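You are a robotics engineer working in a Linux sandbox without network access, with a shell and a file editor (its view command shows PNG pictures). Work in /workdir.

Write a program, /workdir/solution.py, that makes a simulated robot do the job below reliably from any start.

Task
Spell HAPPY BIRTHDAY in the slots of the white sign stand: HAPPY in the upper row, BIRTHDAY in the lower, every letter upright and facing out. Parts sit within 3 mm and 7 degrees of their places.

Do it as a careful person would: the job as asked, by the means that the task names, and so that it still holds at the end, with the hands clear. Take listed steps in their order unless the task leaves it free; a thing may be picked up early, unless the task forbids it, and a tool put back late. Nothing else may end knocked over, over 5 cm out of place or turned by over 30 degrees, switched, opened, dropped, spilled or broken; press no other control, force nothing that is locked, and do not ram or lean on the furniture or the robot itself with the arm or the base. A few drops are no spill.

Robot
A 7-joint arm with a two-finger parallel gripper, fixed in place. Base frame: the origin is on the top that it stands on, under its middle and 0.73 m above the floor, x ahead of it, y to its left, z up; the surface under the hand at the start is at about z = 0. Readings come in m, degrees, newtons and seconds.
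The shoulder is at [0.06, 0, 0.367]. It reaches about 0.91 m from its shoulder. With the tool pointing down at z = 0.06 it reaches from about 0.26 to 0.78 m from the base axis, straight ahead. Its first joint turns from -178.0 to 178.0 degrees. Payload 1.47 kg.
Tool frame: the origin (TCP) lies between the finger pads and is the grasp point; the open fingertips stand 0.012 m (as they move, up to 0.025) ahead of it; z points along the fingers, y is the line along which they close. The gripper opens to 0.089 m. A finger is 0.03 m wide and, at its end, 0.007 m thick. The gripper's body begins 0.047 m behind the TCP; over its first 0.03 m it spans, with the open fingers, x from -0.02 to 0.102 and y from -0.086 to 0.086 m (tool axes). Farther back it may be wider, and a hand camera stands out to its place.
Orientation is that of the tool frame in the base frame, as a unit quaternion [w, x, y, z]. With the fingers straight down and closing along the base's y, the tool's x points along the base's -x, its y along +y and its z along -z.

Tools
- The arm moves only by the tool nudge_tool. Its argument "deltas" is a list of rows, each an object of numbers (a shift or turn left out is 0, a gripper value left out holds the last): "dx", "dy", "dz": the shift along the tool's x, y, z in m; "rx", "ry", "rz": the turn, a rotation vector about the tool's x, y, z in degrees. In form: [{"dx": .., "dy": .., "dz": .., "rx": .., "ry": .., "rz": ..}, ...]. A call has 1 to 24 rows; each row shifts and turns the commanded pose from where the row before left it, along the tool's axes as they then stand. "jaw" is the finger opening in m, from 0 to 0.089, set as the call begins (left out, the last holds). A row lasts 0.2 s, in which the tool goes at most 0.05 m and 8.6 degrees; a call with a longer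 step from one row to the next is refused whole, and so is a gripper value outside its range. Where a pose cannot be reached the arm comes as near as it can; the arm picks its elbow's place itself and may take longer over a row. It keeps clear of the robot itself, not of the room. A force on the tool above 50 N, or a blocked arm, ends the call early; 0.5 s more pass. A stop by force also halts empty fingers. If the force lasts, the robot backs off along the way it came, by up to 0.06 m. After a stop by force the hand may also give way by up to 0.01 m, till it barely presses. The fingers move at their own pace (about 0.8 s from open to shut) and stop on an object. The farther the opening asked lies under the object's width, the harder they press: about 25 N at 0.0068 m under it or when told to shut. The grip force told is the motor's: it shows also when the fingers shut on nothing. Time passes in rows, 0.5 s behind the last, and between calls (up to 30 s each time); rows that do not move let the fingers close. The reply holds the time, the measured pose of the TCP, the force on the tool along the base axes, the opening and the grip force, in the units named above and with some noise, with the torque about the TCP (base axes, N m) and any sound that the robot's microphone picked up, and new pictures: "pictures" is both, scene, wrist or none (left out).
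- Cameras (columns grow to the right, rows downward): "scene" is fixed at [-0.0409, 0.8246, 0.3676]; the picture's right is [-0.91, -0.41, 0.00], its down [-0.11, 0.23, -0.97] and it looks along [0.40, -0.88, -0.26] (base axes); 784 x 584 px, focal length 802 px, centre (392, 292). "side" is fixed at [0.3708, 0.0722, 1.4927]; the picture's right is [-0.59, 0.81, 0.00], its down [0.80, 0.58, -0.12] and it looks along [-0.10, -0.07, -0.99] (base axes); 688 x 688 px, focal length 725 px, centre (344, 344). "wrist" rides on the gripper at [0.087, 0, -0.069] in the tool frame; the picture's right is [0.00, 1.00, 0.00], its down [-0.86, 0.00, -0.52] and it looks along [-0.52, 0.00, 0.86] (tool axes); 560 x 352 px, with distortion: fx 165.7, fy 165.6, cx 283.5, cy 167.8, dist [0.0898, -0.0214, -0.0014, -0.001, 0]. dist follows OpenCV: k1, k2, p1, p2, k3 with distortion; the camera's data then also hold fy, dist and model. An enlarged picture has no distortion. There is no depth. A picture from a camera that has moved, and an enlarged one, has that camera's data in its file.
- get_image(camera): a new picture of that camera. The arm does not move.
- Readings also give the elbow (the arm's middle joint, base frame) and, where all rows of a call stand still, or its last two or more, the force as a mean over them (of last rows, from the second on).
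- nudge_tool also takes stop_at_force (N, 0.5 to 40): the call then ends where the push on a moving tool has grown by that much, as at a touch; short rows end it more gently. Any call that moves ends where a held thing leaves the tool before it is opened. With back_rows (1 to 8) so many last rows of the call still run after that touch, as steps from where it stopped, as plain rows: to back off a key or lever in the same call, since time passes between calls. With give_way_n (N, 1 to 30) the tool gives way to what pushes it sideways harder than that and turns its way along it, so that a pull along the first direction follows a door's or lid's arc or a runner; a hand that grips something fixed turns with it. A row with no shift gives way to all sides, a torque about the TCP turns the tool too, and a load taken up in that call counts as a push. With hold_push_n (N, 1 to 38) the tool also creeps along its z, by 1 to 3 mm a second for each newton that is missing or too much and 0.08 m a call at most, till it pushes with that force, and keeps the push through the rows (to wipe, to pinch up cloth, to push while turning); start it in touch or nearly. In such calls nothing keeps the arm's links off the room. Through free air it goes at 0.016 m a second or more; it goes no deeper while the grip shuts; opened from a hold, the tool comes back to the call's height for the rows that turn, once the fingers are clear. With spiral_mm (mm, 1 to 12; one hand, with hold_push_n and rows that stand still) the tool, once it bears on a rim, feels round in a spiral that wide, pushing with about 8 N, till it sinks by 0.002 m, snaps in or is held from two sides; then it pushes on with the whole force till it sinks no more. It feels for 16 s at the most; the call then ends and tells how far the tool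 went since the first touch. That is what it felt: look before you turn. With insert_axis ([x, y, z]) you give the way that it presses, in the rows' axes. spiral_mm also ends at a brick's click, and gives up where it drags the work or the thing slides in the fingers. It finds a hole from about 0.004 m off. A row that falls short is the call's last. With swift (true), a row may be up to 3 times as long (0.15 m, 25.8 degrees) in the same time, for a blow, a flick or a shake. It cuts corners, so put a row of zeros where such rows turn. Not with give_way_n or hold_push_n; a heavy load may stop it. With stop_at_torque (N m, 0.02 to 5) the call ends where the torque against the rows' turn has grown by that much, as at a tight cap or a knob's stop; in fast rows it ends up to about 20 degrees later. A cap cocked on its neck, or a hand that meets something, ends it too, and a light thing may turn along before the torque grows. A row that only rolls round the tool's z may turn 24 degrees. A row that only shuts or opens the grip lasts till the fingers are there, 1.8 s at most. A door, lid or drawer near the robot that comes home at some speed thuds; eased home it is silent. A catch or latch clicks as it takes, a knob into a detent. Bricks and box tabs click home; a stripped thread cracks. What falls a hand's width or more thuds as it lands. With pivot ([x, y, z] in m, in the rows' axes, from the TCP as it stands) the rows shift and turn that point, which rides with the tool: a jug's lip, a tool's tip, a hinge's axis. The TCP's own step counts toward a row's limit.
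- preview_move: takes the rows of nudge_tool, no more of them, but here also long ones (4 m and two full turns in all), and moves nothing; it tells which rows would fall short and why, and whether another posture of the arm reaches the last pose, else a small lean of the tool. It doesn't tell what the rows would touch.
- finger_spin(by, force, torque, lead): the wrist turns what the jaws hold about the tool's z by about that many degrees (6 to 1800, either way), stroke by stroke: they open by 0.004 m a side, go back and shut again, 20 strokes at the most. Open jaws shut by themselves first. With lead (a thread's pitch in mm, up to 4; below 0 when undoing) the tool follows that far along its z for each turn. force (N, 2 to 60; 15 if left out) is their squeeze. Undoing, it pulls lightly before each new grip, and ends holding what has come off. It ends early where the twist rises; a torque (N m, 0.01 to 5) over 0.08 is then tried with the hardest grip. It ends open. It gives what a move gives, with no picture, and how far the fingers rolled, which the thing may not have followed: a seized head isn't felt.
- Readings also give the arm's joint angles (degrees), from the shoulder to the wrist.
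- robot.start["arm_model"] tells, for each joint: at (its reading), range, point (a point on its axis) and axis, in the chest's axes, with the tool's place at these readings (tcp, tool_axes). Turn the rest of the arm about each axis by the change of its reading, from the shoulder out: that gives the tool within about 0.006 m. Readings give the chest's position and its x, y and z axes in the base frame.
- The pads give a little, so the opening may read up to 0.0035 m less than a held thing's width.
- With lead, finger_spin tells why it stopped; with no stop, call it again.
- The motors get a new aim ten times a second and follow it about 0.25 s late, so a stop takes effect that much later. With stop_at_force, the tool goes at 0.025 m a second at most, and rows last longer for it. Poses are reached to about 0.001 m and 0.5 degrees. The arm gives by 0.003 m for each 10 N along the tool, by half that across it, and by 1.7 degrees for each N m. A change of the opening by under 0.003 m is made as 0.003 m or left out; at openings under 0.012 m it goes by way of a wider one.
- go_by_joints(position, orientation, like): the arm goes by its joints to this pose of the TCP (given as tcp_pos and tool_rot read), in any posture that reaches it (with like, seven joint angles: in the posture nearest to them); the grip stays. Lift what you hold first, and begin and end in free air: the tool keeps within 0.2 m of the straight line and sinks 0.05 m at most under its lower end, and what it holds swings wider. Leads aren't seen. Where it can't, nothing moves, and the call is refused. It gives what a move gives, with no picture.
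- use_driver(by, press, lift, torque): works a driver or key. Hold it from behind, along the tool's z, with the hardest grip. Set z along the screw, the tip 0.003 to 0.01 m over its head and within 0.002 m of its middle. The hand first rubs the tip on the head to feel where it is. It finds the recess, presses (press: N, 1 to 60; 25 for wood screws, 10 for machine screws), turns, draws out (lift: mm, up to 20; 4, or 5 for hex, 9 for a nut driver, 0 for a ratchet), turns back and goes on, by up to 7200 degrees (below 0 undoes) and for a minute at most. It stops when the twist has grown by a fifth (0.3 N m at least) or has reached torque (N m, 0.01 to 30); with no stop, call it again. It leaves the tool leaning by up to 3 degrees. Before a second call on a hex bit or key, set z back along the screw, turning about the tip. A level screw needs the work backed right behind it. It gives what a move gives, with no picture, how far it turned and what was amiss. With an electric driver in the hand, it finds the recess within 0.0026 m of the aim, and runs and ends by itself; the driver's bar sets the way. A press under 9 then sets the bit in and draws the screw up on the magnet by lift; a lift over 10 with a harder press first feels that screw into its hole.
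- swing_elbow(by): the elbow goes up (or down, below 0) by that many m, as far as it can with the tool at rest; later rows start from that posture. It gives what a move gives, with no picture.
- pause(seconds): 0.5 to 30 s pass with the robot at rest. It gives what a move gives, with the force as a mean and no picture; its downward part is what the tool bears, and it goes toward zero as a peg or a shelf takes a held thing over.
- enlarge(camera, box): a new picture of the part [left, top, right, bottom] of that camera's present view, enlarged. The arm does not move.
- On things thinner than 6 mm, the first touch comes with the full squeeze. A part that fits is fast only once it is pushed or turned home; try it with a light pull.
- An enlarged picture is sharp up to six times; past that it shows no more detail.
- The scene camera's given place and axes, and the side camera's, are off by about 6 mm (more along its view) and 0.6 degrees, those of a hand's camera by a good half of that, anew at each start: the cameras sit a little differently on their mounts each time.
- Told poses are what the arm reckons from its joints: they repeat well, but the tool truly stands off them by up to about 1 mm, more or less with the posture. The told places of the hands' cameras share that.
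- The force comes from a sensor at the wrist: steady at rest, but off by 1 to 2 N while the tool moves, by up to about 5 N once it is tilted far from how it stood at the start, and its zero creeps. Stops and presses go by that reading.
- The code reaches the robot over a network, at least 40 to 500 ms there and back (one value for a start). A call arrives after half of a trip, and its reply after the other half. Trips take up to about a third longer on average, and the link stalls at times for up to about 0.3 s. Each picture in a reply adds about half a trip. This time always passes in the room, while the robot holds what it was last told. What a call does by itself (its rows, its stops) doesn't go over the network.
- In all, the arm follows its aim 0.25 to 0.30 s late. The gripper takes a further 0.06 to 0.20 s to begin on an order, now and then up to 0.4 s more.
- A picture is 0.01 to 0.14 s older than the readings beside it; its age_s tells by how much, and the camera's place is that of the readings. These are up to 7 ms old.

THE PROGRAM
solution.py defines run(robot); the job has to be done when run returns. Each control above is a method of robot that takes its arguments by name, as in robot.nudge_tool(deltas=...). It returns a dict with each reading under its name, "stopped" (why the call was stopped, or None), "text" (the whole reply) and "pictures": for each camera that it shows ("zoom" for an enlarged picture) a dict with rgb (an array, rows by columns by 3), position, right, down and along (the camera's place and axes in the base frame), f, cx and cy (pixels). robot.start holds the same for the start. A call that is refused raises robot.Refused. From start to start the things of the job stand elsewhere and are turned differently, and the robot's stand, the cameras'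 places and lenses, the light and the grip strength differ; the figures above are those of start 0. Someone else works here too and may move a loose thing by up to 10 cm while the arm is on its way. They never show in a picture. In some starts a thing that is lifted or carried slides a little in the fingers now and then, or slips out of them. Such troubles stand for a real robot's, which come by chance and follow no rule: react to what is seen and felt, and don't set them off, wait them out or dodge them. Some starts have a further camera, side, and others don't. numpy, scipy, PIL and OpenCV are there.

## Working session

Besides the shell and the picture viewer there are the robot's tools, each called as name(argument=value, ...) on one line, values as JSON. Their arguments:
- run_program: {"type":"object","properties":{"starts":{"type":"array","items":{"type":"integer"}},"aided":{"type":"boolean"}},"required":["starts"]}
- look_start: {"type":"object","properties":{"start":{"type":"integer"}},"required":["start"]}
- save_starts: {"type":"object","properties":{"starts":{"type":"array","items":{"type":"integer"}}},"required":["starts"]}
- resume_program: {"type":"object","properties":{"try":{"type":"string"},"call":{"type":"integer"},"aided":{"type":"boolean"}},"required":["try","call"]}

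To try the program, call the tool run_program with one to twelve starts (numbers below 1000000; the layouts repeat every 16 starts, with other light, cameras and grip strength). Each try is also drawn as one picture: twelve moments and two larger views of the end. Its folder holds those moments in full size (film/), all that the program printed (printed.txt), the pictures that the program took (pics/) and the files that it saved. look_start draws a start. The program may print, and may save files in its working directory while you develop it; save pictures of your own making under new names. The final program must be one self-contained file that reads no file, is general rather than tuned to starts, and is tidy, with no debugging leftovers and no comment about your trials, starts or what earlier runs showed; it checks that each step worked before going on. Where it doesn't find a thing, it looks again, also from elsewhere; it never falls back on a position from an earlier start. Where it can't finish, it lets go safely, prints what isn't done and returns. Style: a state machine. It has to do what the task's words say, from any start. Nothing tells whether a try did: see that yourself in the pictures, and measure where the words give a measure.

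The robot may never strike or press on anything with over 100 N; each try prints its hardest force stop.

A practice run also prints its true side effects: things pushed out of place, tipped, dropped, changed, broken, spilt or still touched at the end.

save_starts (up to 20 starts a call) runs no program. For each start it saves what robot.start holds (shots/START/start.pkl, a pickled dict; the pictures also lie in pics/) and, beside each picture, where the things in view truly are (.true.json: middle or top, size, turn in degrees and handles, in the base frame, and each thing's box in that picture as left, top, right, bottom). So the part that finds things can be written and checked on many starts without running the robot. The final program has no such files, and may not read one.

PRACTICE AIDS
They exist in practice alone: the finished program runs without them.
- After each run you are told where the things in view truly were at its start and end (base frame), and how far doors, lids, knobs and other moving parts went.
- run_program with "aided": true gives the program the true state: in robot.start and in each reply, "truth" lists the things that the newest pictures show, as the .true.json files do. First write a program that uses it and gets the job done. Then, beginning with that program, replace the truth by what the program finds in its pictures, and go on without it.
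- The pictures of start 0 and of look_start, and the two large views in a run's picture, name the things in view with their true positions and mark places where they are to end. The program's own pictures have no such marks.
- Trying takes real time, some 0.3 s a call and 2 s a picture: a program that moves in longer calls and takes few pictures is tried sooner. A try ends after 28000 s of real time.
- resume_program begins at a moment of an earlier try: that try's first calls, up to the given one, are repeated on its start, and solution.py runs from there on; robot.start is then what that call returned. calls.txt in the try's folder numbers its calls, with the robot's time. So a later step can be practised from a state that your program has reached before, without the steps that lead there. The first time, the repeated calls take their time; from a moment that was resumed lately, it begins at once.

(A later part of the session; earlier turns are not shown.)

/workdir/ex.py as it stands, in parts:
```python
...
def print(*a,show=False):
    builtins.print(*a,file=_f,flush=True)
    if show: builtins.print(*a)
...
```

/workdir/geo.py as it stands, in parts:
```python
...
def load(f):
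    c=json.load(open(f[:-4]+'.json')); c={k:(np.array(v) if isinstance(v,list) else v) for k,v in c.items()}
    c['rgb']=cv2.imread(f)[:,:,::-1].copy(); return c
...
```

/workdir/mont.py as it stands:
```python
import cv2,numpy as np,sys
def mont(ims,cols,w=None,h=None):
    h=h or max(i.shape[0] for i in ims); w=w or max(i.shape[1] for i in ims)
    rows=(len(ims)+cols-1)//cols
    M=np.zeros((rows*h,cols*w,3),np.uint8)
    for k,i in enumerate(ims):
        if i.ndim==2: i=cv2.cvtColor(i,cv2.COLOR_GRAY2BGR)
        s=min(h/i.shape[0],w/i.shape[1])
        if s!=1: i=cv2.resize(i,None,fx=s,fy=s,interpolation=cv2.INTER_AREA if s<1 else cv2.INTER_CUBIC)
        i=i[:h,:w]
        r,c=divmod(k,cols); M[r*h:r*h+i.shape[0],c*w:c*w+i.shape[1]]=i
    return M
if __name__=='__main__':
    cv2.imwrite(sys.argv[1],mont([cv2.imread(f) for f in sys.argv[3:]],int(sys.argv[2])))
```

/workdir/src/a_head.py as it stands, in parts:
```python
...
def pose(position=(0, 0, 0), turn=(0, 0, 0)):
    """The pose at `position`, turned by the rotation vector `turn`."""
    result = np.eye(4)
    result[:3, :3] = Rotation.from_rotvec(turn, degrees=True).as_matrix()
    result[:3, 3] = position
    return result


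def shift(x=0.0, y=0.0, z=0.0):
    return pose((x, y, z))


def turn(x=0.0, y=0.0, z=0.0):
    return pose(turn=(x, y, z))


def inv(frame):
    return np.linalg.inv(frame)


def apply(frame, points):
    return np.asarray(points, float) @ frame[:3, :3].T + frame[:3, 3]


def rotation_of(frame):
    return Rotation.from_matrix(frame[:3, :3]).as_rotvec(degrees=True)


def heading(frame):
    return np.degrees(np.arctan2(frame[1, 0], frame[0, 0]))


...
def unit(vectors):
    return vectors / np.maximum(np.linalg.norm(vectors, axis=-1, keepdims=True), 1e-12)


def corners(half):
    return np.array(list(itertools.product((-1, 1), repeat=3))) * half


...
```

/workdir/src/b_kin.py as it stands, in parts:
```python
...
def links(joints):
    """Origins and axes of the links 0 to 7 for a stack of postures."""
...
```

resume_program(try="runs/013_start6", call=58, aided=true)

```text
start 6: the program ran to its end; ended at 282 s after 105 calls; force stops 0; side effects: sign tile5 is still touched; picture: runs/014_start6/film.png
truly, at the start (base frame, m): sign stand middle [0.331, -0.068, 0.033], turned -95.0 degrees; letter tile middle [0.282, -0.41, 0.035], turned -88.0 degrees; letter tile middle [0.269, 0.147, 0.035], turned -91.0 degrees; letter tile middle [0.382, 0.332, 0.035], turned 89.0 degrees; letter tile middle [0.391, -0.345, 0.035], turned -88.0 degrees; letter tile middle [0.279, -0.286, 0.035], turned -88.0 degrees; letter tile middle [0.394, -0.469, 0.035], turned -88.0 degrees; letter tile middle [0.271, 0.271, 0.035], turned -91.0 degrees; letter tile middle [0.38, 0.208, 0.035], turned -91.0 degrees; letter tile middle [0.272, 0.333, 0.035], turned 89.0 degrees; letter tile middle [0.379, 0.146, 0.035], turned -91.0 degrees; letter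 tile middle [0.392, -0.407, 0.035], turned -88.0 degrees; letter tile middle [0.284, -0.472, 0.035], turned -88.0 degrees; letter tile middle [0.381, 0.27, 0.035], turned -91.0 degrees; spare letter middle [0.27, 0.209, 0.035], turned -91.0 degrees; left letter board middle [0.351, 0.239, 0.01], turned -91.0 degrees
truly, at the end (base frame, m): sign stand middle [0.33, -0.068, 0.033], turned -95.0 degrees; letter tile middle [0.282, -0.41, 0.035], turned -88.0 degrees; letter tile middle [0.269, 0.147, 0.035], turned -91.0 degrees; letter tile middle [0.382, 0.332, 0.035], turned 89.0 degrees; letter tile middle [0.391, -0.345, 0.035], turned -88.0 degrees; letter tile middle [0.279, -0.286, 0.035], turned -88.0 degrees; letter tile middle [0.309, 0.053, 0.063], turned -95.0 degrees; letter tile middle [0.271, 0.271, 0.035], turned -91.0 degrees; letter tile middle [0.38, 0.208, 0.035], turned -91.0 degrees; letter tile middle [0.272, 0.333, 0.035], turned 89.0 degrees; letter tile middle [0.379, 0.146, 0.035], turned -91.0 degrees; letter tile middle [0.392, -0.407, 0.035], turned -88.0 degrees; letter tile middle [0.284, -0.472, 0.035], turned -88.0 degrees; letter tile middle [0.381, 0.27, 0.035], turned -91.0 degrees; spare letter middle [0.27, 0.209, 0.035], turned -91.0 degrees; left letter board middle [0.351, 0.239, 0.01], turned -91.0 degrees
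```

```bash
cd /workdir; cut -c1-330 $(ls -d runs/* | tail -1)/log.txt
```

```text
x -2.4 [-2.4  0.2  9.1] F [-0.2  0.2 -1. ] T [-11.7 -19.1  -0. ] 102.3 stopped in row 4: the force on 
x -1.6 [-1.  -0.4 10. ] F [ 0.2  0.4 -0.3] T [ 29.  -12.5   0.1] 106.3 stopped in row 6: the force on 
x -1.2 [-1.7  0.1  9.7] F [ 0.3  0.4 -0.1] T [ 29.  -12.5   0.1] 110.2 stopped in row 5: the force on 
x -0.8 [-0.4 -0.  10.2] F [ 0.2 -0.1  0.1] T [-22.5 -28.2  -0. ] 114.5 stopped in row 7: the force on 
x -0.4 [-0.5 -0.4 16. ] F [ 0.3 -0.   0. ] T [ 15.6 -51.5   0.1] 118.7  
x 0 [-0.1 -0.2 16.3] F [-0.  -0.2 -0.1] T [ 1.7 19.9 -0. ] 123.2  
x 0.4 [ 0.2 -0.  16.1] F [ 0.3 -0.2  0.2] T [  8.2 -20.8   0.1] 127.8  
x 0.8 [ 0.1 -0.1 16.7] F [ 0.3 -0.2  0.1] T [ 18.2 -21.6   0.1] 132.2  
x 1.2 [ 0.4  0.1 16. ] F [ 0.1 -0.1  0.3] T [ 29.  -12.5  10.1] 136.7  
x 1.6 [ 0.5 -0.1 10.5] F [-1.3  0.   0.7] T [ 14.8 -61.5   0.2] 141.0 stopped in row 6: the force on 
x 2.4 [ 2.8 -0.1  9.4] F [-0.1  0.   0.2] T [ 0.9 10.  -0. ] 145.0 stopped in row 5: the force on 
y -2.4 [-0.2 -2.1  9.9] F [0.1 0.6 0.1] T [59.8 -5.2  0.3] 149.1 stopped in row 6: the force on 
y -1.6 [-0.3 -1.5 10.5] F [-0.1  0.3 -0.3] T [ -0.9 -10.    0. ] 153.2 stopped in row 6: the force on 
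y -1.2 [ 0.1 -0.8 10.5] F [ 0.1 -0.1  0.3] T [-21.7 -18.2   9.9] 157.4 stopped in row 6: the force on 
y -0.8 [-0.2 -0.8 16.1] F [ 0.2  0.4 -0.3] T [  8.2 -20.8   0.1] 161.7  
y -0.4 [ 0.2 -0.9 16.6] F [ 0.1 -0.  -0.1] T [-11.7 -19.1  -0. ] 166.3  
y 0 [ 0.4 -0.6 16.4] F [0. 0. 0.] T [-19.9   1.7 -10.1] 170.8  
y 0.4 [-0.1 -0.1 16.3] F [ 0.2 -0.2 -0.1] T [-10.    0.9  10. ] 175.3  
y 0.8 [ 0.1 -0.1 15.7] F [ 0.1 -0.  -0.2] T [30.7  7.4  0.1] 179.9  
y 1.2 [ 0.2  0.1 15.2] F [ 0.4 -2.2 -0.6] T [99.5 -8.6 20.4] 184.4  
y 1.6 [-0.6  1.1 15.6] F [-0.  -0.3 -0.1] T [-20.    1.7   9.9] 188.9  
y 2.4 [-0.1  1.1 14.9] F [-0.2 -2.3 -0.9] T [ 98.7 -18.5  20.4] 193.5  
give [1.6, 0] [ 0.9  0.8 10.7] F [-0.6  0.5 -0.7] T [0. 0. 0.] 199.2 stopped in row 13: the force o 
give [-1.6, 0] [-1.2  0.3 10.5] F [-0.2  0.1 -0. ] T [12.5 29.  10. ] 204.5 stopped in row 12: the force o 
give [0, 1.6] [ 0.2  1.  15.5] F [ 0.1 -0.  -0.3] T [-11.7 -19.1  -0. ] 210.0  
give [0, -1.6] [-0.7 -2.3 10.7] F [ 0.1  0.6 -1.3] T [-11.6 -19.1 -10. ] 215.6 stopped in row 13: the force o 
give [2.5, 0] [ 2.1  0.2 11.9] F [-0.  -0.1 -0.1] T [-20.8  -8.2  -0.1] 221.1 stopped in row 13: the force o 
give [1.5, 1.5] [ 0.   1.2 15.6] F [-2.7  0.2 -1.3] T [  -2.1 -140.4   -9.8] 226.7  
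touch [1.6, 0] [ 0.8  0.6 12.9] F [-0.7  0.5 -0.1] T [-11.7 -19.1  -0. ] 231.3 stopped in row 7: the force on 
spiral [1.6, 0] [ 0.3  1.4 23.4] F [-0.2  0.3 -0.1] T [30.7  7.4 10.1] 235.6 stopped in row 1: it sank and  
[{'name': 'sign stand', 'centre': [0.33, -0.068, 0.033], 'size': [0.3, 0.108, 0.066], 'yaw': -95.0, 'tilt': 0, 'foot_top_z': [0.0, 0.066]}, {'name': 'letter tile', 'centre': [0.282, -0.41, 0.035], 'size': [0.028, 0.012, 0.052], 'yaw': -88.0, 'tilt': 0, 'foot_top_z': [0.009, 0.061]}]
touch [0, -1.6] [-0.3 -2.  11.7] F [ 0.  -0.  -0.3] T [-10.    0.9  -0. ] 240.4 stopped in row 6: the force on 
spiral [0, -1.6] [ 0.5  1.2 24.3] F [ 0.  -0.  -0.2] T [-10.8  -9.1  -0. ] 247.0 stopped in row 1: it sank and  
[{'name': 'sign stand', 'centre': [0.33, -0.068, 0.033], 'size': [0.3, 0.108, 0.066], 'yaw': -95.0, 'tilt': 0, 'foot_top_z': [0.0, 0.066]}, {'name': 'letter tile', 'centre': [0.282, -0.41, 0.035], 'size': [0.028, 0.012, 0.052], 'yaw': -88.0, 'tilt': 0, 'foot_top_z': [0.009, 0.061]}]
touch [-2.5, 0] [-2.6 -0.7 12.4] F [-0.1  0.1 -0.1] T [ 0.9 10.  -0. ] 252.1 stopped in row 6: the force on 
spiral [-2.5, 0] [ 2.6  1.9 19.3] F [-0.3 -1.  -0.1] T [ 37.2 -33.3  20.2] 265.0 stopped in row 1: it sank and  
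[{'name': 'sign stand', 'centre': [0.33, -0.068, 0.033], 'size': [0.3, 0.108, 0.066], 'yaw': -95.0, 'tilt': 0, 'foot_top_z': [0.0, 0.066]}, {'name': 'letter tile', 'centre': [0.282, -0.41, 0.035], 'size': [0.028, 0.012, 0.052], 'yaw': -88.0, 'tilt': 0, 'foot_top_z': [0.009, 0.061]}]
touch [1.8, 1.8] [ 2.2  1.9 16. ] F [0. 0. 0.] T [-10.    0.9  10. ] 270.0  
spiral [1.8, 1.8] [ 2.6  1.4 24.5] F [-0.3 -0.6  0.1] T [11.6 19.1 10. ] 279.5 stopped in row 1: it sank and  
[{'name': 'sign stand', 'centre': [0.33, -0.068, 0.033], 'size': [0.3, 0.108, 0.066], 'yaw': -95.0, 'tilt': 0, 'foot_top_z': [0.0, 0.066]}, {'name': 'letter tile', 'centre': [0.282, -0.41, 0.035], 'size': [0.028, 0.012, 0.052], 'yaw': -88.0, 'tilt': 0, 'foot_top_z': [0.009, 0.061]}]
```

```bash
cd /workdir
cat > dat.py <<'E'
import pickle,glob,numpy as np,cv2
from mont import mont
RUNS=['runs/012_start4']+sorted(glob.glob('runs/013_*'))
def L(run): return pickle.load(open(run+'/log.pkl','rb'))
def show(ims,name,cols=3,w=None,h=None): cv2.imwrite('v/'+name+'.png',mont([np.ascontiguousarray(i[:,:,::-1]) if i.ndim==3 else i for i in ims],cols,w,h))
E
python3 - <<'E'
from dat import *
exec(open('src/a_head.py').read())
np.set_printoptions(suppress=True,precision=2,linewidth=200)
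for run in RUNS[:4]:
    log=L(run);M=np.array([apply(inv(r['tool']),r['pic']['position']) for r in log])*1000
    print(run,len(log),M.mean(0),M.std(0),np.abs(M-M.mean(0)).max(0))
log=L('runs/013_start6');D={r['tag']:r for r in log}
show([D[t]['pic']['rgb'] for t in('hover10','pre10','held10','over10','low10','placed10','low2','placed2','arrive2')],'a',3,480,300)
E
```

```text
runs/012_start4 111 [ 86.68   0.16 -69.43] [0.38 0.81 0.2 ] [0.99 1.35 0.6 ]
runs/013_start0 120 [ 86.66   0.06 -69.41] [0.78 0.51 0.29] [1.41 1.33 0.79]
runs/013_start1 123 [ 86.72   0.04 -69.44] [0.6  0.83 0.32] [1.18 1.63 1.44]
runs/013_start10 113 [ 86.82  -0.13 -69.46] [0.85 0.74 0.25] [1.68 1.46 0.92]
```

View /workdir/v/a.png

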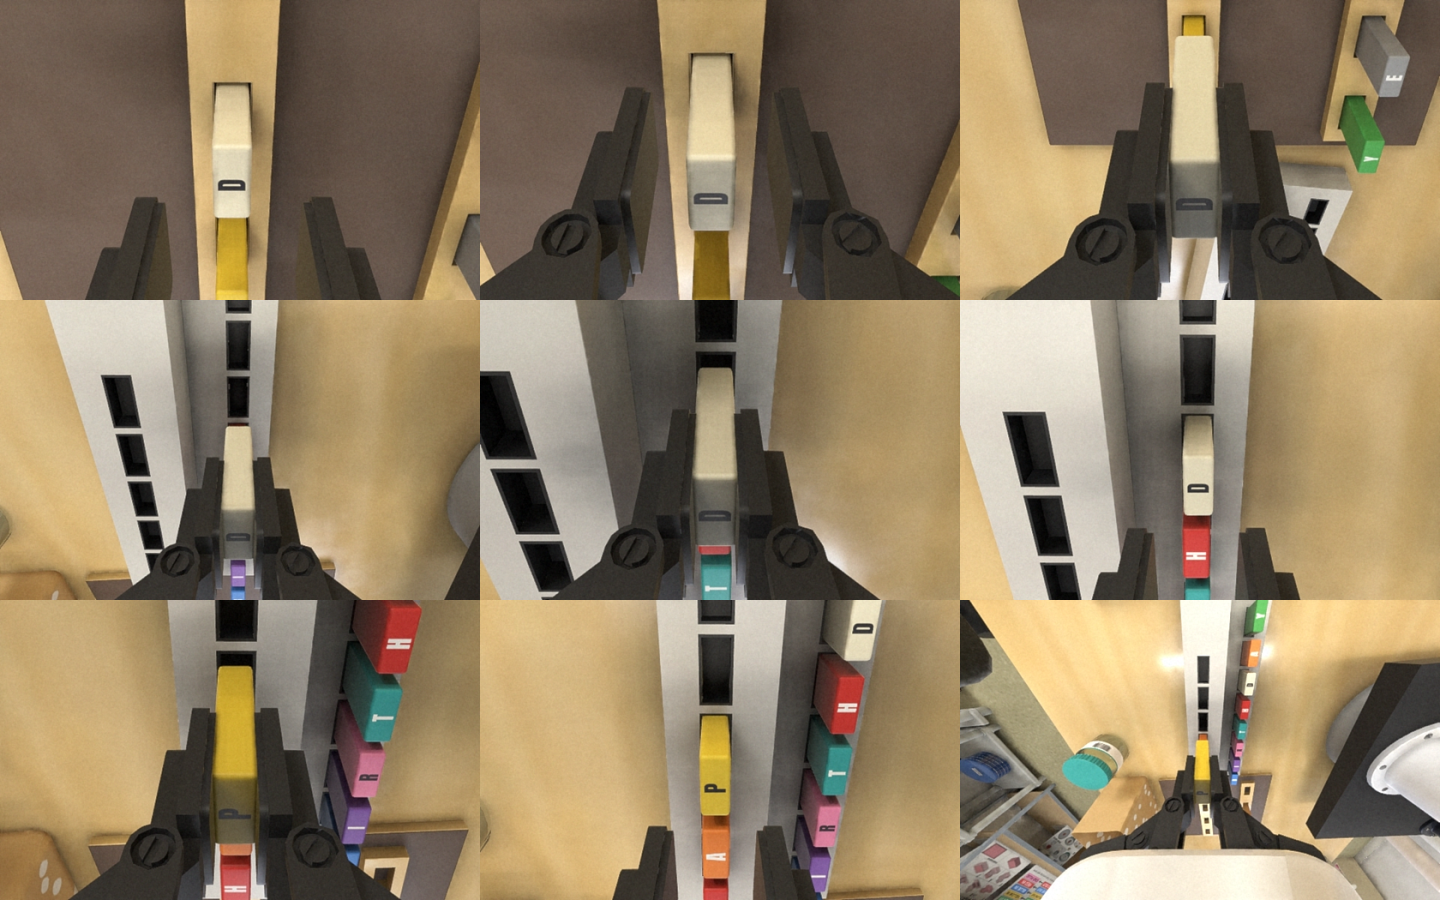

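```bash
cd /workdir; python3 - <<'E'
from dat import *
exec(open('src/a_head.py').read())
np.set_printoptions(suppress=True,precision=2,linewidth=200)
for run in RUNS[:9]:
    log=L(run);M=np.array([apply(inv(r['tool']),r['pic']['position']) for r in log])*1000
    A=np.concatenate([np.c_[np.eye(3),r['tool'][:3,:3].T] for r in log]);x=np.linalg.lstsq(A,M.ravel(),rcond=None)[0]
    print(run,x,(A@x-M.ravel()).reshape(-1,3).std(0))
log=L(RUNS[1])
for r in log[:40:2]: print(r['tag'],r['tool'][:3,3]*1000,round(heading(r['tool'])),apply(inv(r['tool']),r['pic']['position'])*1000,r['pic']['position'],{k:v for k,v in r['pic'].items() if k not in('rgb','position','right','down','along')})
E
```

```text
runs/012_start4 [ 86.68  -0.01 -69.17   0.88   0.11   0.26] [0.17 0.18 0.19]
runs/013_start0 [ 86.69   0.1  -67.56   0.33   0.77   1.85] [0.24 0.31 0.29]
runs/013_start1 [ 86.66   0.02 -69.22   0.96   0.21   0.23] [0.2  0.25 0.31]
runs/013_start10 [ 86.64  -0.02 -70.03   1.05  -0.36  -0.55] [0.21 0.23 0.25]
runs/013_start2 [ 86.67  -0.   -69.26  -1.1   -0.22   0.22] [0.2  0.2  0.21]
runs/013_start3 [ 86.65   0.   -68.45  -0.66  -0.79   1.04] [0.25 0.25 0.25]
runs/013_start5 [ 86.7   -0.02 -69.2   -1.01  -0.48   0.26] [0.26 0.25 0.27]
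runs/013_start6 [ 86.71   0.02 -68.02  -0.95  -0.31   1.45] [0.24 0.32 0.25]
runs/013_start7 [ 86.7    0.01 -68.55  -0.24  -0.72   0.85] [0.2  0.21 0.22]
survey [ 349.3 -344.4  350.5] 40 [ 87.55  -0.42 -69.36] [ 0.42 -0.29  0.42] {'f': 168.1, 'cx': 283.6, 'cy': 162.2, 'age_s': 0.05}
survey [349.8 344.7 349.7] 140 [ 86.92   0.9  -69.44] [0.28 0.4  0.42] {'f': 168.1, 'cx': 283.6, 'cy': 162.2, 'age_s': 0.035}
cal [406.2 -99.6 220.1] 146 [ 86.93   0.71 -69.3 ] [ 0.33 -0.05  0.29] {'f': 333.9, 'cx': 282.4, 'cy': 323.3, 'age_s': 0.048}
cal [323.2 -43.8 220.3] -34 [ 86.63  -0.84 -69.75] [ 0.4  -0.09  0.29] {'f': 333.3, 'cx': 281.1, 'cy': 324.8, 'age_s': 0.046}
board [237.2 240.1 199.7] -180 [ 85.99   0.86 -69.51] [0.14 0.24 0.24] {'f': 632.5, 'cx': 281.2, 'cy': 142.7, 'age_s': 0.041}
board [403.  239.9 199.7] 0 [ 86.55  -0.72 -69.75] [0.5  0.24 0.24] {'f': 632.9, 'cx': 280.1, 'cy': 142.5, 'age_s': 0.033}
boardall [403.  239.9 199.7] 0 [ 86.48  -0.82 -69.63] [0.5  0.24 0.24] {'f': 266.0, 'cx': 280.3, 'cy': 258.4, 'age_s': 0.024}
board [ 252.3 -385.4  200.1] 178 [ 85.54   1.4  -68.89] [ 0.15 -0.38  0.24] {'f': 635.3, 'cx': 281.1, 'cy': 141.5, 'age_s': 0.045}
board [ 419.7 -391.1  199.8] -2 [ 86.67  -0.45 -69.81] [ 0.52 -0.39  0.24] {'f': 633.3, 'cx': 283.7, 'cy': 142.1, 'age_s': 0.051}
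boardall [ 419.7 -391.1  199.8] -2 [ 86.67  -0.45 -69.81] [ 0.52 -0.39  0.24] {'f': 266.5, 'cx': 283.3, 'cy': 257.8, 'age_s': 0.024}
fallen5 [ 432.8 -310.8  200.4] 160 [ 87.07   1.02 -69.23] [ 0.35 -0.28  0.27] {'f': 515.9, 'cx': 297.7, 'cy': 373.6, 'age_s': 0.049}
fallen5 [ 321.1 -389.1  200.2] 0 [ 86.88  -0.51 -69.32] [ 0.41 -0.39  0.27] {'f': 723.6, 'cx': 284.7, 'cy': 457.6, 'age_s': 0.054}
fallen5 [ 380.8 -354.7  200. ] -120 [ 85.58   0.14 -69.56] [ 0.34 -0.43  0.27] {'f': 529.5, 'cx': 289.4, 'cy': 391.0, 'age_s': 0.042}
pre5 [ 387.6 -483.1   59.2] -92 [ 85.64  -0.21 -69.2 ] [ 0.38 -0.57  0.13] {'f': 495.5, 'cx': 287.6, 'cy': 48.4, 'age_s': 0.034}
arrive5 [ 322.  -190.3  189.4] 56 [ 87.2    0.59 -69.79] [ 0.37 -0.12  0.26] {'f': 168.1, 'cx': 283.6, 'cy': 162.2, 'age_s': 0.026}
low5 [ 322.1 -191.1   82.7] 56 [ 87.47  -0.16 -69.69] [ 0.37 -0.12  0.15] {'f': 464.5, 'cx': 285.0, 'cy': 78.7, 'age_s': 0.041}
fallen6 [ 243.3 -354.2  200.1] 0 [ 87.08  -1.06 -69.25] [ 0.33 -0.35  0.27] {'f': 665.6, 'cx': 283.0, 'cy': 415.4, 'age_s': 0.031}
fallen6 [ 302.5 -320.1  200. ] -120 [ 85.9   -0.1  -69.33] [ 0.26 -0.39  0.27] {'f': 482.4, 'cx': 291.5, 'cy': 364.5, 'age_s': 0.05}
pre6 [265.5 271.5  59.2] 90 [ 87.2    0.58 -69.75] [0.27 0.36 0.13] {'f': 495.9, 'cx': 288.6, 'cy': 47.6, 'age_s': 0.028}
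arrive6 [ 341.3 -162.3  189.1] -124 [ 85.34  -0.04 -69.3 ] [ 0.29 -0.23  0.26] {'f': 168.1, 'cx': 283.6, 'cy': 162.2, 'age_s': 0.026}
```

```bash
cd /workdir
cat > src/c_view.py <<'E'


# ---------------------------------------------------------------- pictures

TIP_OPEN, TIP_SHUT, JAW_MAX = 0.012, 0.025, 0.089
WORK_AREA = np.array([[0.05, -0.88], [0.9, 0.88]])
CELL = 0.0025
ROBOT_BOXES = [(shift(0, 0.0375, 0.05), np.array([0.137, 0.1725, 0.05])),
               (shift(0, 0, 0.25), np.array([0.09, 0.09, 0.25]))]


def camera_pose(picture):
    result = shift(*picture["position"])
    result[:3, :3] = Rotation.from_matrix(np.array([picture[k] for k in ("right", "down", "along")]).T).as_matrix()
    return result


def tip_reach(jaw):
    """How far the fingertips stand ahead of the TCP."""
    return TIP_SHUT - (TIP_SHUT - TIP_OPEN) * (jaw / JAW_MAX) ** 2.5


def gripper_boxes(jaw):
    """Boxes (pose in the tool frame, half size) that cover the gripper's body, fingers and finger links."""
    tip, boxes = tip_reach(jaw), [(shift(z=-0.1), np.array([0.037, 0.06, 0.056]))]
    for side in (1, -1):
        for thick, front, back in ((0.009, 0.002, 0.014), (0.015, -0.010, 0.03), (0.026, -0.024, 0.05),
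                                   (0.05, -0.040, 0.09)):
            middle = shift(y=side * (jaw / 2 - 0.001 + thick / 2), z=tip + (front - back) / 2)
            boxes.append((middle, np.array([0.017, thick / 2 + 0.001, (front + back) / 2])))
    return boxes


def placed(frame, boxes):
    return [(frame @ middle, half) for middle, half in boxes]


def hidden(eye, points, boxes):
    """Which points are hidden from the eye by any of the boxes."""
    result = np.zeros(len(points), bool)
    for frame, half in boxes:
        back = inv(frame)
        origin = apply(back, eye)
        ray = apply(back, points) - origin
        ray[np.abs(ray) < 1e-9] = 1e-9
        one, other = (-half - origin) / ray, (half - origin) / ray
        enter, leave = np.minimum(one, other).max(1), np.maximum(one, other).min(1)
        result |= (enter < leave) & (enter < 1) & (leave > 0)
    return result


def lookup(image, pixels):
    """Interpolate an image at an array of pixel positions."""
    flat = (pixels.reshape(-1, 2) - 0.5).astype(np.float32)
    grid = np.pad(flat, ((0, -len(flat) % 256 + 256), (0, 0))).reshape(-1, 256, 2)
    values = cv2.remap(image, grid, None, cv2.INTER_LINEAR, borderMode=cv2.BORDER_REPLICATE)
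    return values.reshape(-1, *image.shape[2:])[:len(flat)].reshape(*pixels.shape[:-1], *image.shape[2:])


class View:
    """An undistorted picture of the wrist camera, with the hand's pose when it was taken."""

    def __init__(self, picture, tool, mount, jaw):
        self.image = cv2.GaussianBlur(picture["rgb"].astype(np.float32), (0, 0), 0.7)
        self.size = np.array(self.image.shape[1::-1])
        self.focal, self.centre = picture["f"], np.array([picture["cx"], picture["cy"]])
        self.tool, self.camera, self.jaw = tool, tool @ mount, jaw

    @property
    def eye(self):
        return self.camera[:3, 3]

    def project(self, points):
        local = apply(inv(self.camera), points)
        return self.centre + self.focal * local[..., :2] / np.maximum(local[..., 2:], 1e-4)

    def shows(self, points, boxes=(), border=3):
        """Which points lie in the picture, behind neither the gripper nor any of the boxes."""
        pixels = self.project(points)
        inside = ((pixels > border) & (pixels < self.size - border)).all(-1)
        inside[inside] = ~hidden(self.eye, points[inside], [*placed(self.tool, gripper_boxes(self.jaw)), *boxes])
        return inside

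    def colours(self, points):
        return lookup(self.image, self.project(points))


def table_grid(z):
    xs, ys = (np.arange(low, high, CELL) for low, high in WORK_AREA.T)
    return np.stack(np.broadcast_arrays(xs[:, None], ys, z), -1)


def top_views(views, z):
    """Each view laid on the plane at height z, with the table's colour as (1, 1, 1), and how sharp it is there."""
    grid = table_grid(z)
    pictures, weights = [], []
    for view in views:
        weight = view.shows(grid, ROBOT_BOXES) * (view.focal * (view.eye[2] - z)
                                                  / ((grid - view.eye) ** 2).sum(-1)) ** 3
        picture = view.colours(grid)
        sample = picture[::4, ::4][weight[::4, ::4] > 0.15 * weight.max()]
        warm = sample[sample[:, 0] > 1.25 * sample[:, 2]]
        pictures.append(picture / np.median(warm if len(warm) > 50 else sample, axis=0))
        weights.append(weight)
    return np.array(pictures), np.array(weights)


def mosaic(views, z):
    pictures, weights = top_views(views, z)
    return (((pictures * weights[..., None]).sum(0) + 1) / (weights.sum(0)[..., None] + 1)).astype(np.float32)
E
cat > dat.py <<'E'
import pickle,glob,time,os,numpy as np,cv2
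from mont import mont
for _f in sorted(glob.glob('src/[a-d]*.py')): exec(compile(open(_f).read(),_f,'exec'))
np.set_printoptions(suppress=True,precision=2,linewidth=200)
RUNS=['runs/012_start4']+sorted(glob.glob('runs/013_*'))
def L(run): return pickle.load(open(run+'/log.pkl','rb'))
def show(ims,name,cols=3,w=None,h=None): cv2.imwrite('v/'+name+'.png',mont([np.ascontiguousarray(np.clip(i[:,:,::-1] if i.ndim==3 else i,0,255).astype(np.uint8)) for i in ims],cols,w,h))
def told(log):
    m=inv(log[0]['tool'])@camera_pose(log[0]['pic']);return m
def V(r,mount): return View(r['pic'],r['tool'],mount,r['jaw'])
def tp(t): return pose(t['centre'],[0,0,t['yaw']])
def T0(run):
    import json
    return [t for f in glob.glob(run+'/pics/000_*.true.json') for t in json.load(open(f))['things']]
E
python3 - <<'E'
from dat import *
ims=[]
for run in [RUNS[i] for i in(0,2,3,6)]:
    log=L(run);m=told(log);vs=[V(r,m) for r in log if r['tag']=='survey'];t=time.time();M=mosaic(vs,0.019);print(time.time()-t,M.shape)
    ims.append(M[::-1,::-1]*[200,165,105])
show(ims,'a',2)
E
```

```text
0.7995235919952393 (340, 704, 3)
0.7113499641418457 (340, 704, 3)
0.6846470832824707 (340, 704, 3)
0.6697211265563965 (340, 704, 3)
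```

View /workdir/v/a.png

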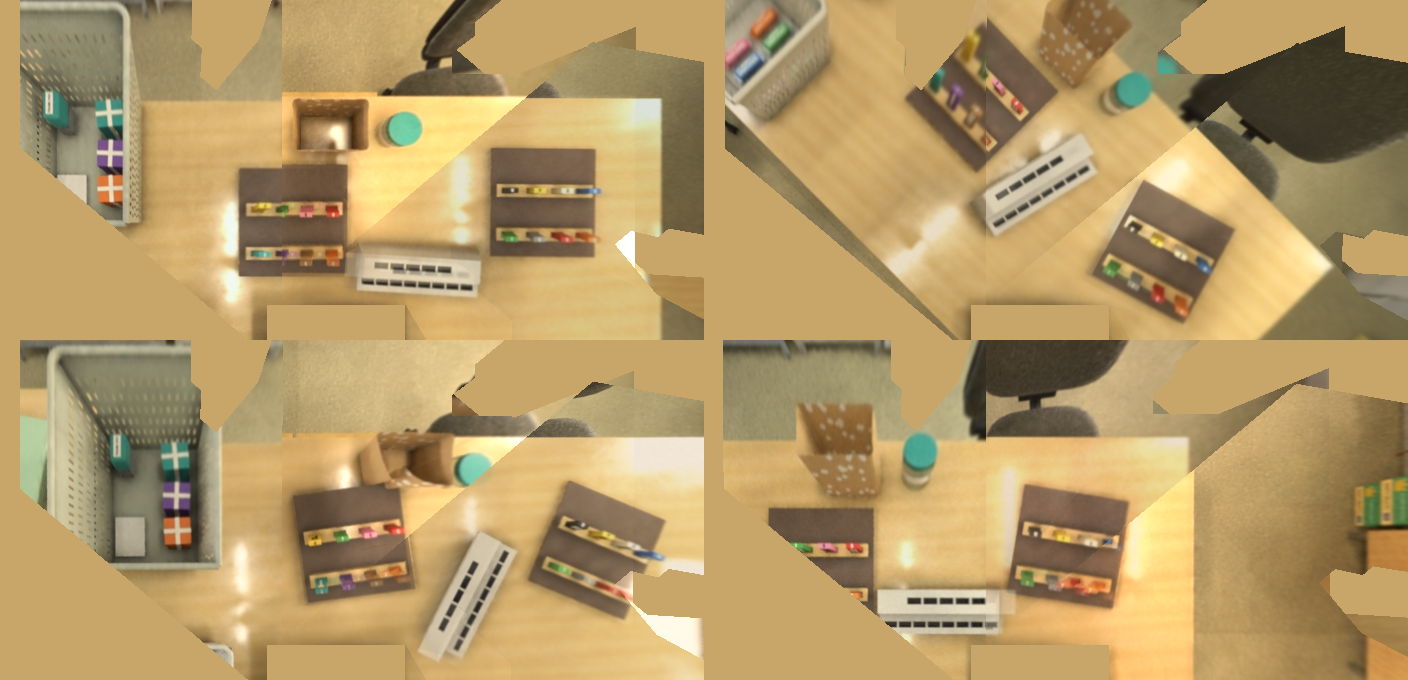

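```bash
cd /workdir && cat > src/d_fit.py <<'E'


# ---------------------------------------------------------------- the things

TILE = np.array([0.014, 0.006, 0.026])
TILE_ROUNDING = 0.001
ROWS = (("BIRTHDAY", -0.031, 0.024), ("HAPPY", 0.030, 0.066))
SLOT, SLOT_PITCH, SLOT_DEPTH = np.array([0.0155, 0.0075]), 0.035, 0.012
SLOTS = [(letter, shift((i - (len(word) - 1) / 2) * SLOT_PITCH, y, z))
         for word, y, z in ROWS for i, letter in enumerate(word)]
STAND_BOXES = [(shift(0, -0.026, 0.012), np.array([0.15, 0.028, 0.012])),
               (shift(0, 0.028, 0.033), np.array([0.15, 0.026, 0.033]))]
RACK_TOP, RACKED_Z = 0.019, 0.035
RACKS = [(shift(0, y, RACK_TOP - 0.008), np.array([0.124, 0.016, 0.008])) for y in (-0.055, 0.055)]
POCKETS = [shift(x, y, RACKED_Z) for y in (-0.055, 0.055) for x in (-0.093, -0.031, 0.031, 0.093)]


def shrunk(boxes, by):
    return [(frame, half - by) for frame, half in boxes]


def bounds(boxes, margin=0.0):
    return np.concatenate([apply(frame, corners(half + margin)) for frame, half in boxes])


# ---------------------------------------------------------------- finding the stand and the boards from afar


def match(layers, count, turns):
    """The best places for a pattern. A layer is a top view and its patches (middle, half size, weight)."""
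    reach = np.arange(-72, 73) * CELL
    grid = np.stack(np.broadcast_arrays(reach[:, None], reach, 0), -1)
    best = best_yaw = np.full(layers[0][0].shape, -np.inf)
    for yaw in turns:
        local, score = apply(turn(z=-yaw), grid)[..., :2], 0
        for picture, patches in layers:
            kernel = np.zeros(grid.shape[:2], np.float32)
            for middle, half, weight in patches:
                inside = np.clip((half - np.abs(local - middle[:2])) / CELL + 0.5, 0, 1).prod(-1)
                kernel += weight * inside / inside.sum()
            score = score + cv2.filter2D(picture, -1, kernel, borderType=cv2.BORDER_REPLICATE)
        best, best_yaw = np.maximum(best, score), np.where(score > best, yaw, best_yaw)
    found, places = [], table_grid(0)
    for _ in range(count):
        cell = np.unravel_index(np.argmax(best), best.shape)
        found.append((best[cell], pose(places[cell], (0, 0, best_yaw[cell]))))
        best = np.where(np.linalg.norm(places - places[cell], axis=-1) < 0.16, -np.inf, best)
    return found


def stand_candidates(views):
    """Places that show two white steps with rows of slots in them: (score, frame), best first."""
    layers = []
    for (word, y, z), (step, half) in zip(ROWS, STAND_BOXES):
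        picture = mosaic(views, z)
        white = np.clip(picture[..., 2] / picture[..., 0] - 1, 0, 0.6) * np.clip(2 * picture[..., 2] - 1, 0, 1)
        span = len(word) * SLOT_PITCH / 2
        layers.append((white, [(step[:3, 3], half[:2] - 0.002, 1.6), (np.array([0, y]), (span, 0.006), -0.8),
                               (step[:3, 3], half[:2] + 0.02, -0.5)]))
    return match(layers, 3, range(0, 360, 3))


def board_candidates(views):
    """Places that show two light racks on a dark board: (score, frame), best first."""
    dark = np.clip((0.9 - mosaic(views, RACK_TOP)[..., 0]) / 0.25, 0, 1)
    patches = [(rack[:3, 3], half[:2] - 0.002, -0.5) for rack, half in RACKS]
    patches += [(np.array([0, y]), (0.13, 0.01), 0.25) for y in (-0.088, -0.022, 0.022, 0.088)]
    patches += [(np.array([x, 0]), (0.008, 0.1), -0.15) for x in (-0.152, 0.152)]
    return match([(dark, patches)], 4, range(0, 180, 3))
E
cat > /tmp/t2.py <<'E'
from dat import *
for run in RUNS:
    log=L(run);m=told(log);vs=[V(r,m) for r in log if r['tag']=='survey'];t=time.time()
    T=T0(run);S=tp([x for x in T if x['name']=='sign stand'][0]);S[2,3]=0
    c=stand_candidates(vs);print(run,[round(float(a),2) for a,b in c],(inv(S)@c[0][1])[:2,3]*1000,round(heading(inv(S)@c[0][1])),round(time.time()-t,1),end=' | ')
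    C=np.array([x['centre'] for x in T if x['name']=='letter tile']);t=time.time()
    for a,b in board_candidates(vs):
        P=np.array([(b@p)[:3,3] for p in POCKETS]);d=np.linalg.norm(P[:,None]-C,axis=-1).min(1)
        print(round(float(a),2),round(np.sort(d)[4]*1000),end=', ')
    print(round(time.time()-t,1))
E
PYTHONPATH=. python3 /tmp/t2.py
```

```text
Traceback (most recent call last):
  File "/tmp/t2.py", line 1, in <module>
    from dat import *
  File "/workdir/dat.py", line 1, in <module>
    import pickle,glob,time,os,numpy as np,cv2
ModuleNotFoundError: No module named 'cv2'
```

```bash
cd /workdir && python3 - < /tmp/t2.py
```

```text
Traceback (most recent call last):
  File "<stdin>", line 4, in <module>
IndexError: list index out of range
```

```bash
cd /workdir && python3 - <<'E'
s=open('dat.py').read()
s=s.replace("glob.glob(run+'/pics/000_*.true.json')","glob.glob('shots/%d/pics/*.true.json'%(int(run.split('start')[1])%16))")
open('dat.py','w').write(s)
E
python3 - < /tmp/t2.py
```

```text
runs/012_start4 [0.79, 0.39, 0.39] [-0.57  0.96] 1 5.0 | 0.66 2, 0.63 6, 0.37 363, 0.3 175, 1.8
runs/013_start0 [0.66, 0.42, 0.41] [-1.81  1.79] -2 4.8 | 0.72 6, 0.55 8, 0.37 235, 0.35 170, 1.8
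runs/013_start1 [0.75, 0.6, 0.4] [-1.91  3.55] 1 5.3 | 0.65 6, 0.54 6, 0.41 501, 0.36 169, 1.9
runs/013_start10 [0.84, 0.48, 0.43] [2.36 4.09] 1 5.3 | 0.66 10, 0.56 17, 0.36 170, 0.27 361, 2.0
runs/013_start2 [0.6, 0.44, 0.38] [-1.41  2.83] -1 5.5 | 0.68 4, 0.56 4, 0.39 387, 0.34 370, 1.9
runs/013_start3 [0.79, 0.41, 0.41] [-0.52 -0.99] -1 4.8 | 0.68 0, 0.58 7, 0.38 393, 0.27 293, 1.8
runs/013_start5 [0.91, 0.42, 0.33] [-1. -4.] 0 5.1 | 0.77 5, 0.44 332, 0.42 110, 0.27 205, 1.9
runs/013_start6 [0.7, 0.47, 0.4] [-0.63  1.45] -1 5.2 | 0.68 5, 0.6 4, 0.4 373, 0.34 236, 1.9
runs/013_start7 [0.79, 0.49, 0.47] [ 2.12 -1.32] -1 5.1 | 0.67 2, 0.59 7, 0.36 385, 0.3 191, 1.8
```

```bash
cd /workdir && cat >> src/d_fit.py <<'E'


# ---------------------------------------------------------------- fitting models to edges

PROFILE_STEP = 0.5


def likeness(colours, colour):
    """From 0 to 1: how well colours could be the given one under other light."""
    colours, colour = colours + 12, colour + 12
    angle = np.degrees(np.arccos(np.clip(unit(colours) @ unit(colour), -1, 1)))
    brightness = np.log(np.linalg.norm(colours, axis=-1) / np.linalg.norm(colour))
    return np.exp(-0.5 * (angle / 7) ** 2 - 0.5 * (brightness / 0.6) ** 2)


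def ahead(profiles, pixels):
    """The profiles read that many pixels farther inward."""
    count = profiles.shape[1]
    return profiles[:, np.clip(np.arange(count) + round(pixels / PROFILE_STEP), 0, count - 1)]


def rectangle(frame, half, spacing, bright):
    """Edge samples (point, direction, way to the brighter side) of a rectangle that is bright (1) or dark (-1)."""
    samples = []
    for axis, side in itertools.product((0, 1), (1, -1)):
        along, out = np.eye(3)[axis], side * np.eye(3)[1 - axis]
        for step in np.linspace(-1, 1, int(2 * half[axis] / spacing) + 2) * (half[axis] - 0.003):
            samples.append([apply(frame, along * step + out * half[1 - axis]), along, -bright * out])
    return samples


class StandModel:
    """The rims of the slots and the borders of the two steps."""

    boxes = shrunk(STAND_BOXES, 0.0005)
    samples = np.array([sample for _, slot in SLOTS for sample in rectangle(slot, SLOT, 0.007, -1)]
                       + [sample for step, half in STAND_BOXES
                          for sample in rectangle(step @ shift(z=half[2]), half, 0.014, 1)
                          if sample[0][2] > 0.05 or sample[0][1] < 0.0])

    def edges(self, eye):
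        return self.samples

    @staticmethod
    def strength(profiles):
        blue = profiles[..., 2]
        white = np.clip(4 * ahead(blue / (profiles.max(-1) + 1), 2.5) - 2.4, 0, 1)
        return np.maximum(ahead(blue, 1) - ahead(blue, -1), 0) * white / 25


class BlockModel:
    """The silhouette of a block of one colour with rounded edges."""

    boxes = []

    def __init__(self, colour, half=TILE, rounding=TILE_ROUNDING):
        self.colour, self.half, self.rounding = colour, half, rounding

    def edges(self, eye):
        core, samples = self.half - self.rounding, []
        for axis, one, other in itertools.product(range(3), (1, -1), (1, -1)):
            along, first, second = np.roll(np.eye(3), -axis, 0) * [[1], [one], [other]]
            middle = (first + second) * core
            if ((eye - middle) @ first > self.rounding) != ((eye - middle) @ second > self.rounding):
                out = unit(np.cross(along, eye - middle))
                out *= np.sign(out @ middle)
                for step in np.linspace(-1, 1, 7 + int(core[axis] / 0.005)) * (core[axis] - 0.001):
                    samples.append([middle + along * step + out * self.rounding, along, -out])
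        return np.array(samples)

    def strength(self, profiles):
        like = likeness(profiles, self.colour)
        inside, outside = ahead(like, 2.5), ahead(like, -2.5)
        contrast = np.linalg.norm(ahead(profiles, 1) - ahead(profiles, -1), axis=-1)
        return contrast * np.minimum(2 * inside, 1) * np.clip(0.4 + 2 * (inside - outside), 0.1, 1) / 20


def edge_profiles(views, model, frame, mount_change, steps, boxes):
    """For each visible edge sample: the edge strength along its normal, and how the parameters move it there."""
    moves = [pose(step[:3], step[3:6]) for step in np.diag(steps)[:, :6]]
    mount_moves = [pose(step[:3], step[3:]) for step in np.diag(steps)[:, 6:]]
    found = []
    for view in views:
        def pixels(points, move=np.eye(4), mount_move=np.eye(4)):
            camera = view.camera @ mount_change @ mount_move
            return view.project(apply(view.camera @ inv(camera) @ frame @ move, points))

        samples = model.edges(apply(inv(frame), view.eye))
        seen = view.shows(apply(frame, samples[:, 0]), [*placed(frame, model.boxes), *boxes], border=8)
        points, along, inward = samples[seen].transpose(1, 0, 2)
        here = pixels(points)
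        normal = unit(pixels(points + 1e-4 * along) - here)[:, ::-1] * [1, -1]
        normal *= np.sign(((pixels(points + 1e-4 * inward) - here) * normal).sum(1, keepdims=True))
        slope = np.stack([((pixels(points, *pair) - here) * normal).sum(1) for pair in zip(moves, mount_moves)], 1)
        found.append((view, here, normal, slope))
    return found


def search_step(strength, offsets, slope, state, share, dice):
    """The parameter step that lays the most samples on edges, found by ever narrower random draws."""
    mean, scatter = np.zeros(len(state)), np.eye(len(state)) * share
    blur = max(np.median(np.linalg.norm(slope, axis=1)) * share / 2, 1.0)
    for _ in range(7):
        width = int(blur / PROFILE_STEP) * 2 + 1
        soft = cv2.dilate(np.tanh(strength).astype(np.float32), np.ones((1, width), np.uint8))
        soft = gaussian_filter1d(soft, width / 4, axis=1)
        steps = mean + dice.normal(0, 1, (1200, len(state))) @ scatter
        index = np.clip(np.rint((steps @ slope.T - offsets[0]) / PROFILE_STEP).astype(int), 0, len(offsets) - 1)
        score = soft[np.arange(len(slope)), index].mean(1) - 0.004 * ((state + steps) ** 2).sum(1)
        elite = steps[np.argsort(-score)[:60]]
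        mean = elite.mean(0)
        scatter = 1.3 * np.linalg.cholesky(np.cov(elite.T) + 1e-8 * np.eye(len(state))).T
        blur = max(blur * 0.6, 0.5)
    return mean


def polish_step(strength, offsets, slope, state):
    """The parameter step that lays the samples on their nearest edges, and the share that then lie on one."""
    rows = np.arange(len(slope))
    peak = np.clip((strength * np.exp(-0.5 * (offsets / 2.5) ** 2)).argmax(1), 2, len(offsets) - 3)
    for _ in range(2):
        peak = np.clip(peak + np.sign(strength[rows, peak + 1] - strength[rows, peak - 1]).astype(int), 2,
                       len(offsets) - 3)
    near = peak[:, None] + np.arange(-2, 3)
    top = strength[rows[:, None], near]
    mass = top - top.min(1, keepdims=True) + 1e-9
    error, trust = (mass * offsets[near]).sum(1) / mass.sum(1), np.minimum(top.max(1), 1)
    step = np.zeros(len(state))
    for _ in range(8):
        weight = 3 * trust / (1 + ((error - slope @ step) / 0.8) ** 2)
        step = np.linalg.solve(slope.T @ (slope * weight[:, None]) + np.eye(len(state)),
                               slope.T @ (weight * error) - state)
    return step, np.mean((np.abs(error - slope @ step) < 1.5) & (trust > 0.3))


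def fit(views, model, frame, spread, boxes=(), mount_spread=(0,) * 6):
    """Move a frame until its model's edges lie on those in the views.

    `spread` and `mount_spread` tell how far off the frame and the camera's mount may be, as shifts and turns.
    Returns the frame, the share of the visible samples that lie on an edge, and the change of the mount.
    """
    spread, state, dice = np.array([*spread, *mount_spread], float), np.zeros(12), np.random.default_rng(0)
    support = 0.0

    def frames():
        change = state * spread
        return frame @ pose(change[:3], change[3:6]), pose(change[6:9], change[9:])

    for share in (1.0, 0.3, 0, 0, 0):
        found = edge_profiles(views, model, *frames(), 0.01 * spread, boxes)
        slope = 100 * np.concatenate([entry[3] for entry in found])
        if len(slope) < 12:
            return frame, 0.0, np.eye(4)
        reach = np.clip(np.ceil(3 * share * np.linalg.norm(slope, axis=1).max()), 8, 150)
        offsets = np.arange(-reach, reach + 0.1, PROFILE_STEP)
        strength = model.strength(np.concatenate([
            lookup(view.image, here[:, None] + normal[:, None] * offsets[:, None]) for view, here, normal, _ in found]))
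        if share:
            state = state + search_step(strength, offsets, slope, state, share, dice)
        else:
            step, support = polish_step(strength, offsets, slope, state)
            state = state + step
    return frames()[0], support, frames()[1]
E
cat >> dat.py <<'E'
def stand_truth(run):
    S=tp([x for x in T0(run) if x['name']=='sign stand'][0]);S[2,3]=0;return S
def err(A,B):
    E=inv(A)@B;return np.r_[E[:3,3]*1000,rotation_of(E)]
def calib(log,run):
    m=told(log);S=stand_truth(run)@pose([0.003,-0.003,0],[0,0,1.5]);vs=[V(r,m) for r in log if r['tag']=='cal']
    S,sup,ch=fit(vs,StandModel(),S,[.005,.005,.0007,.1,.1,2],(),[.002,.002,.003,.4,.4,.4])
    return S,sup,m@ch,ch,len(vs)
def draw(view,model,frame,boxes=(),scale=1):
    im=cv2.resize(view.image,None,fx=scale,fy=scale,interpolation=cv2.INTER_CUBIC);s=model.edges(apply(inv(frame),view.eye));P=apply(frame,s[:,0]);ok=view.shows(P,[*placed(frame,model.boxes),*boxes])
    for u in view.project(P[ok])*scale-0.5: cv2.circle(im,(int(u[0]*16),int(u[1]*16)),16,(255,0,255),-1,cv2.LINE_8,4)
    return im
E
cat > /tmp/t2.py <<'E'
from dat import *
for run in RUNS:
    log=L(run);t=time.time();S,sup,m,ch,n=calib(log,run);print(run,n,err(stand_truth(run),S),round(sup,2),err(np.eye(4),ch),round(time.time()-t,1))
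    for r in log:
        if r['tag']=='cal':
            F,sp,_=fit([V(r,m)],StandModel(),S,[.002,.002,.002,.15,.15,.5]);print('     ',err(S,F),round(sp,2))
E
python3 - < /tmp/t2.py
```

```text
runs/012_start4 4 [-0.05 -0.3   0.11 -0.06 -0.04  0.69] 0.99 [-0.63  2.73 -0.88  0.11  0.13 -0.36] 0.3
      [-0.18 -0.16 -0.05 -0.04  0.07  0.03] 0.99
      [ 0.03  0.11  0.    0.06 -0.   -0.01] 0.99
      [-0.14 -0.13  0.   -0.01  0.11  0.08] 0.99
      [ 0.13  0.05  0.01 -0.09 -0.   -0.03] 1.0
runs/013_start0 4 [ 0.13  0.39  0.11  0.03  0.02 -0.01] 1.0 [ 3.98  2.18 -4.11  0.4   0.18  0.  ] 0.3
      [ 0.17  0.06  0.22 -0.01 -0.05 -0.14] 0.99
      [-0.07 -0.14  0.2  -0.07 -0.08  0.08] 1.0
      [-0.11  0.3  -0.11  0.09 -0.07 -0.11] 1.0
      [ 0.12 -0.   -0.18  0.03  0.11  0.02] 0.99
runs/013_start1 4 [ 0.92 -0.06 -0.1  -0.05  0.02 -0.57] 1.0 [-0.41  2.85  0.83 -0.18 -0.05  0.06] 0.2
      [ 0.18 -0.13 -0.05 -0.06  0.02  0.01] 1.0
      [-0.07 -0.06 -0.05 -0.05 -0.03  0.04] 1.0
      [-0.15 -0.03 -0.09 -0.03 -0.09  0.02] 1.0
      [ 0.06  0.1   0.09  0.04  0.02 -0.06] 0.99
runs/013_start10 4 [-0.48  0.62 -0.26 -0.01 -0.    0.63] 0.99 [ 1.33  2.09  0.47 -0.28  0.06  0.04] 0.2
      [ 0.55  0.06  0.23  0.11 -0.04  0.09] 0.99
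      [-0.07 -0.14  0.06 -0.09 -0.02 -0.  ] 1.0
      [-0.06 -0.01 -0.09 -0.02 -0.09 -0.02] 1.0
      [-0.08  0.07 -0.06 -0.02 -0.04 -0.03] 0.98
runs/013_start2 4 [ 0.12  0.28  0.09 -0.05  0.02 -0.55] 0.99 [-1.21  1.92  1.77  0.11 -0.06 -0.16] 0.2
      [-0.06 -0.01  0.    0.09  0.02  0.03] 0.99
      [ 0.05  0.1   0.02  0.05  0.03 -0.05] 1.0
      [ 0.04 -0.26 -0.1  -0.05 -0.01  0.03] 1.0
      [-0.05  0.06  0.06 -0.08  0.02  0.05] 0.98
runs/013_start3 4 [ 0.2   0.44  0.24  0.03 -0.02  0.01] 0.99 [ 1.21 -1.07 -1.43 -0.18  0.04  0.11] 0.2
      [-0.22  0.06 -0.22 -0.    0.11  0.01] 0.99
      [ 0.05  0.13  0.09  0.09  0.06 -0.03] 0.98
      [ 0.07 -0.08 -0.25 -0.03 -0.06  0.12] 0.99
      [ 0.05 -0.08  0.08 -0.07 -0.01 -0.01] 0.99
runs/013_start5 4 [-0.93 -0.57  0.83 -0.07  0.    0.1 ] 0.99 [ 1.56 -0.43  3.    0.18  0.21 -0.13] 0.2
      [ 0.04 -0.14  0.04  0.05  0.05 -0.03] 0.99
      [ 0.24  0.17 -0.02  0.07  0.1  -0.03] 0.99
      [-0.31 -0.61  0.04 -0.22  0.07 -0.01] 0.99
      [-0.11  0.16  0.   -0.11 -0.07  0.05] 0.99
runs/013_start6 4 [-0.11  0.14  0.19 -0.04 -0.01 -0.03] 1.0 [ 1.05 -0.26 -3.71  0.06  0.02 -0.13] 0.2
      [-0.16 -0.03 -0.04  0.06  0.03  0.02] 0.99
      [-0.04  0.25 -0.02  0.14  0.02 -0.  ] 0.99
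      [ 0.26 -0.06 -0.11  0.05 -0.03  0.08] 1.0
      [-0.04 -0.11  0.07 -0.14 -0.06 -0.04] 1.0
runs/013_start7 4 [-0.    0.39 -0.08 -0.03 -0.01 -0.34] 0.99 [ 0.83 -0.78  2.81  0.12 -0.18 -0.06] 0.3
      [ 0.09 -0.05 -0.08  0.01  0.04  0.02] 0.99
      [ 0.04  0.04 -0.02 -0.    0.04  0.01] 0.99
      [ 0.03 -0.25 -0.41 -0.08 -0.07  0.02] 0.99
      [-0.08  0.04  0.13 -0.05 -0.1  -0.03] 0.99
```

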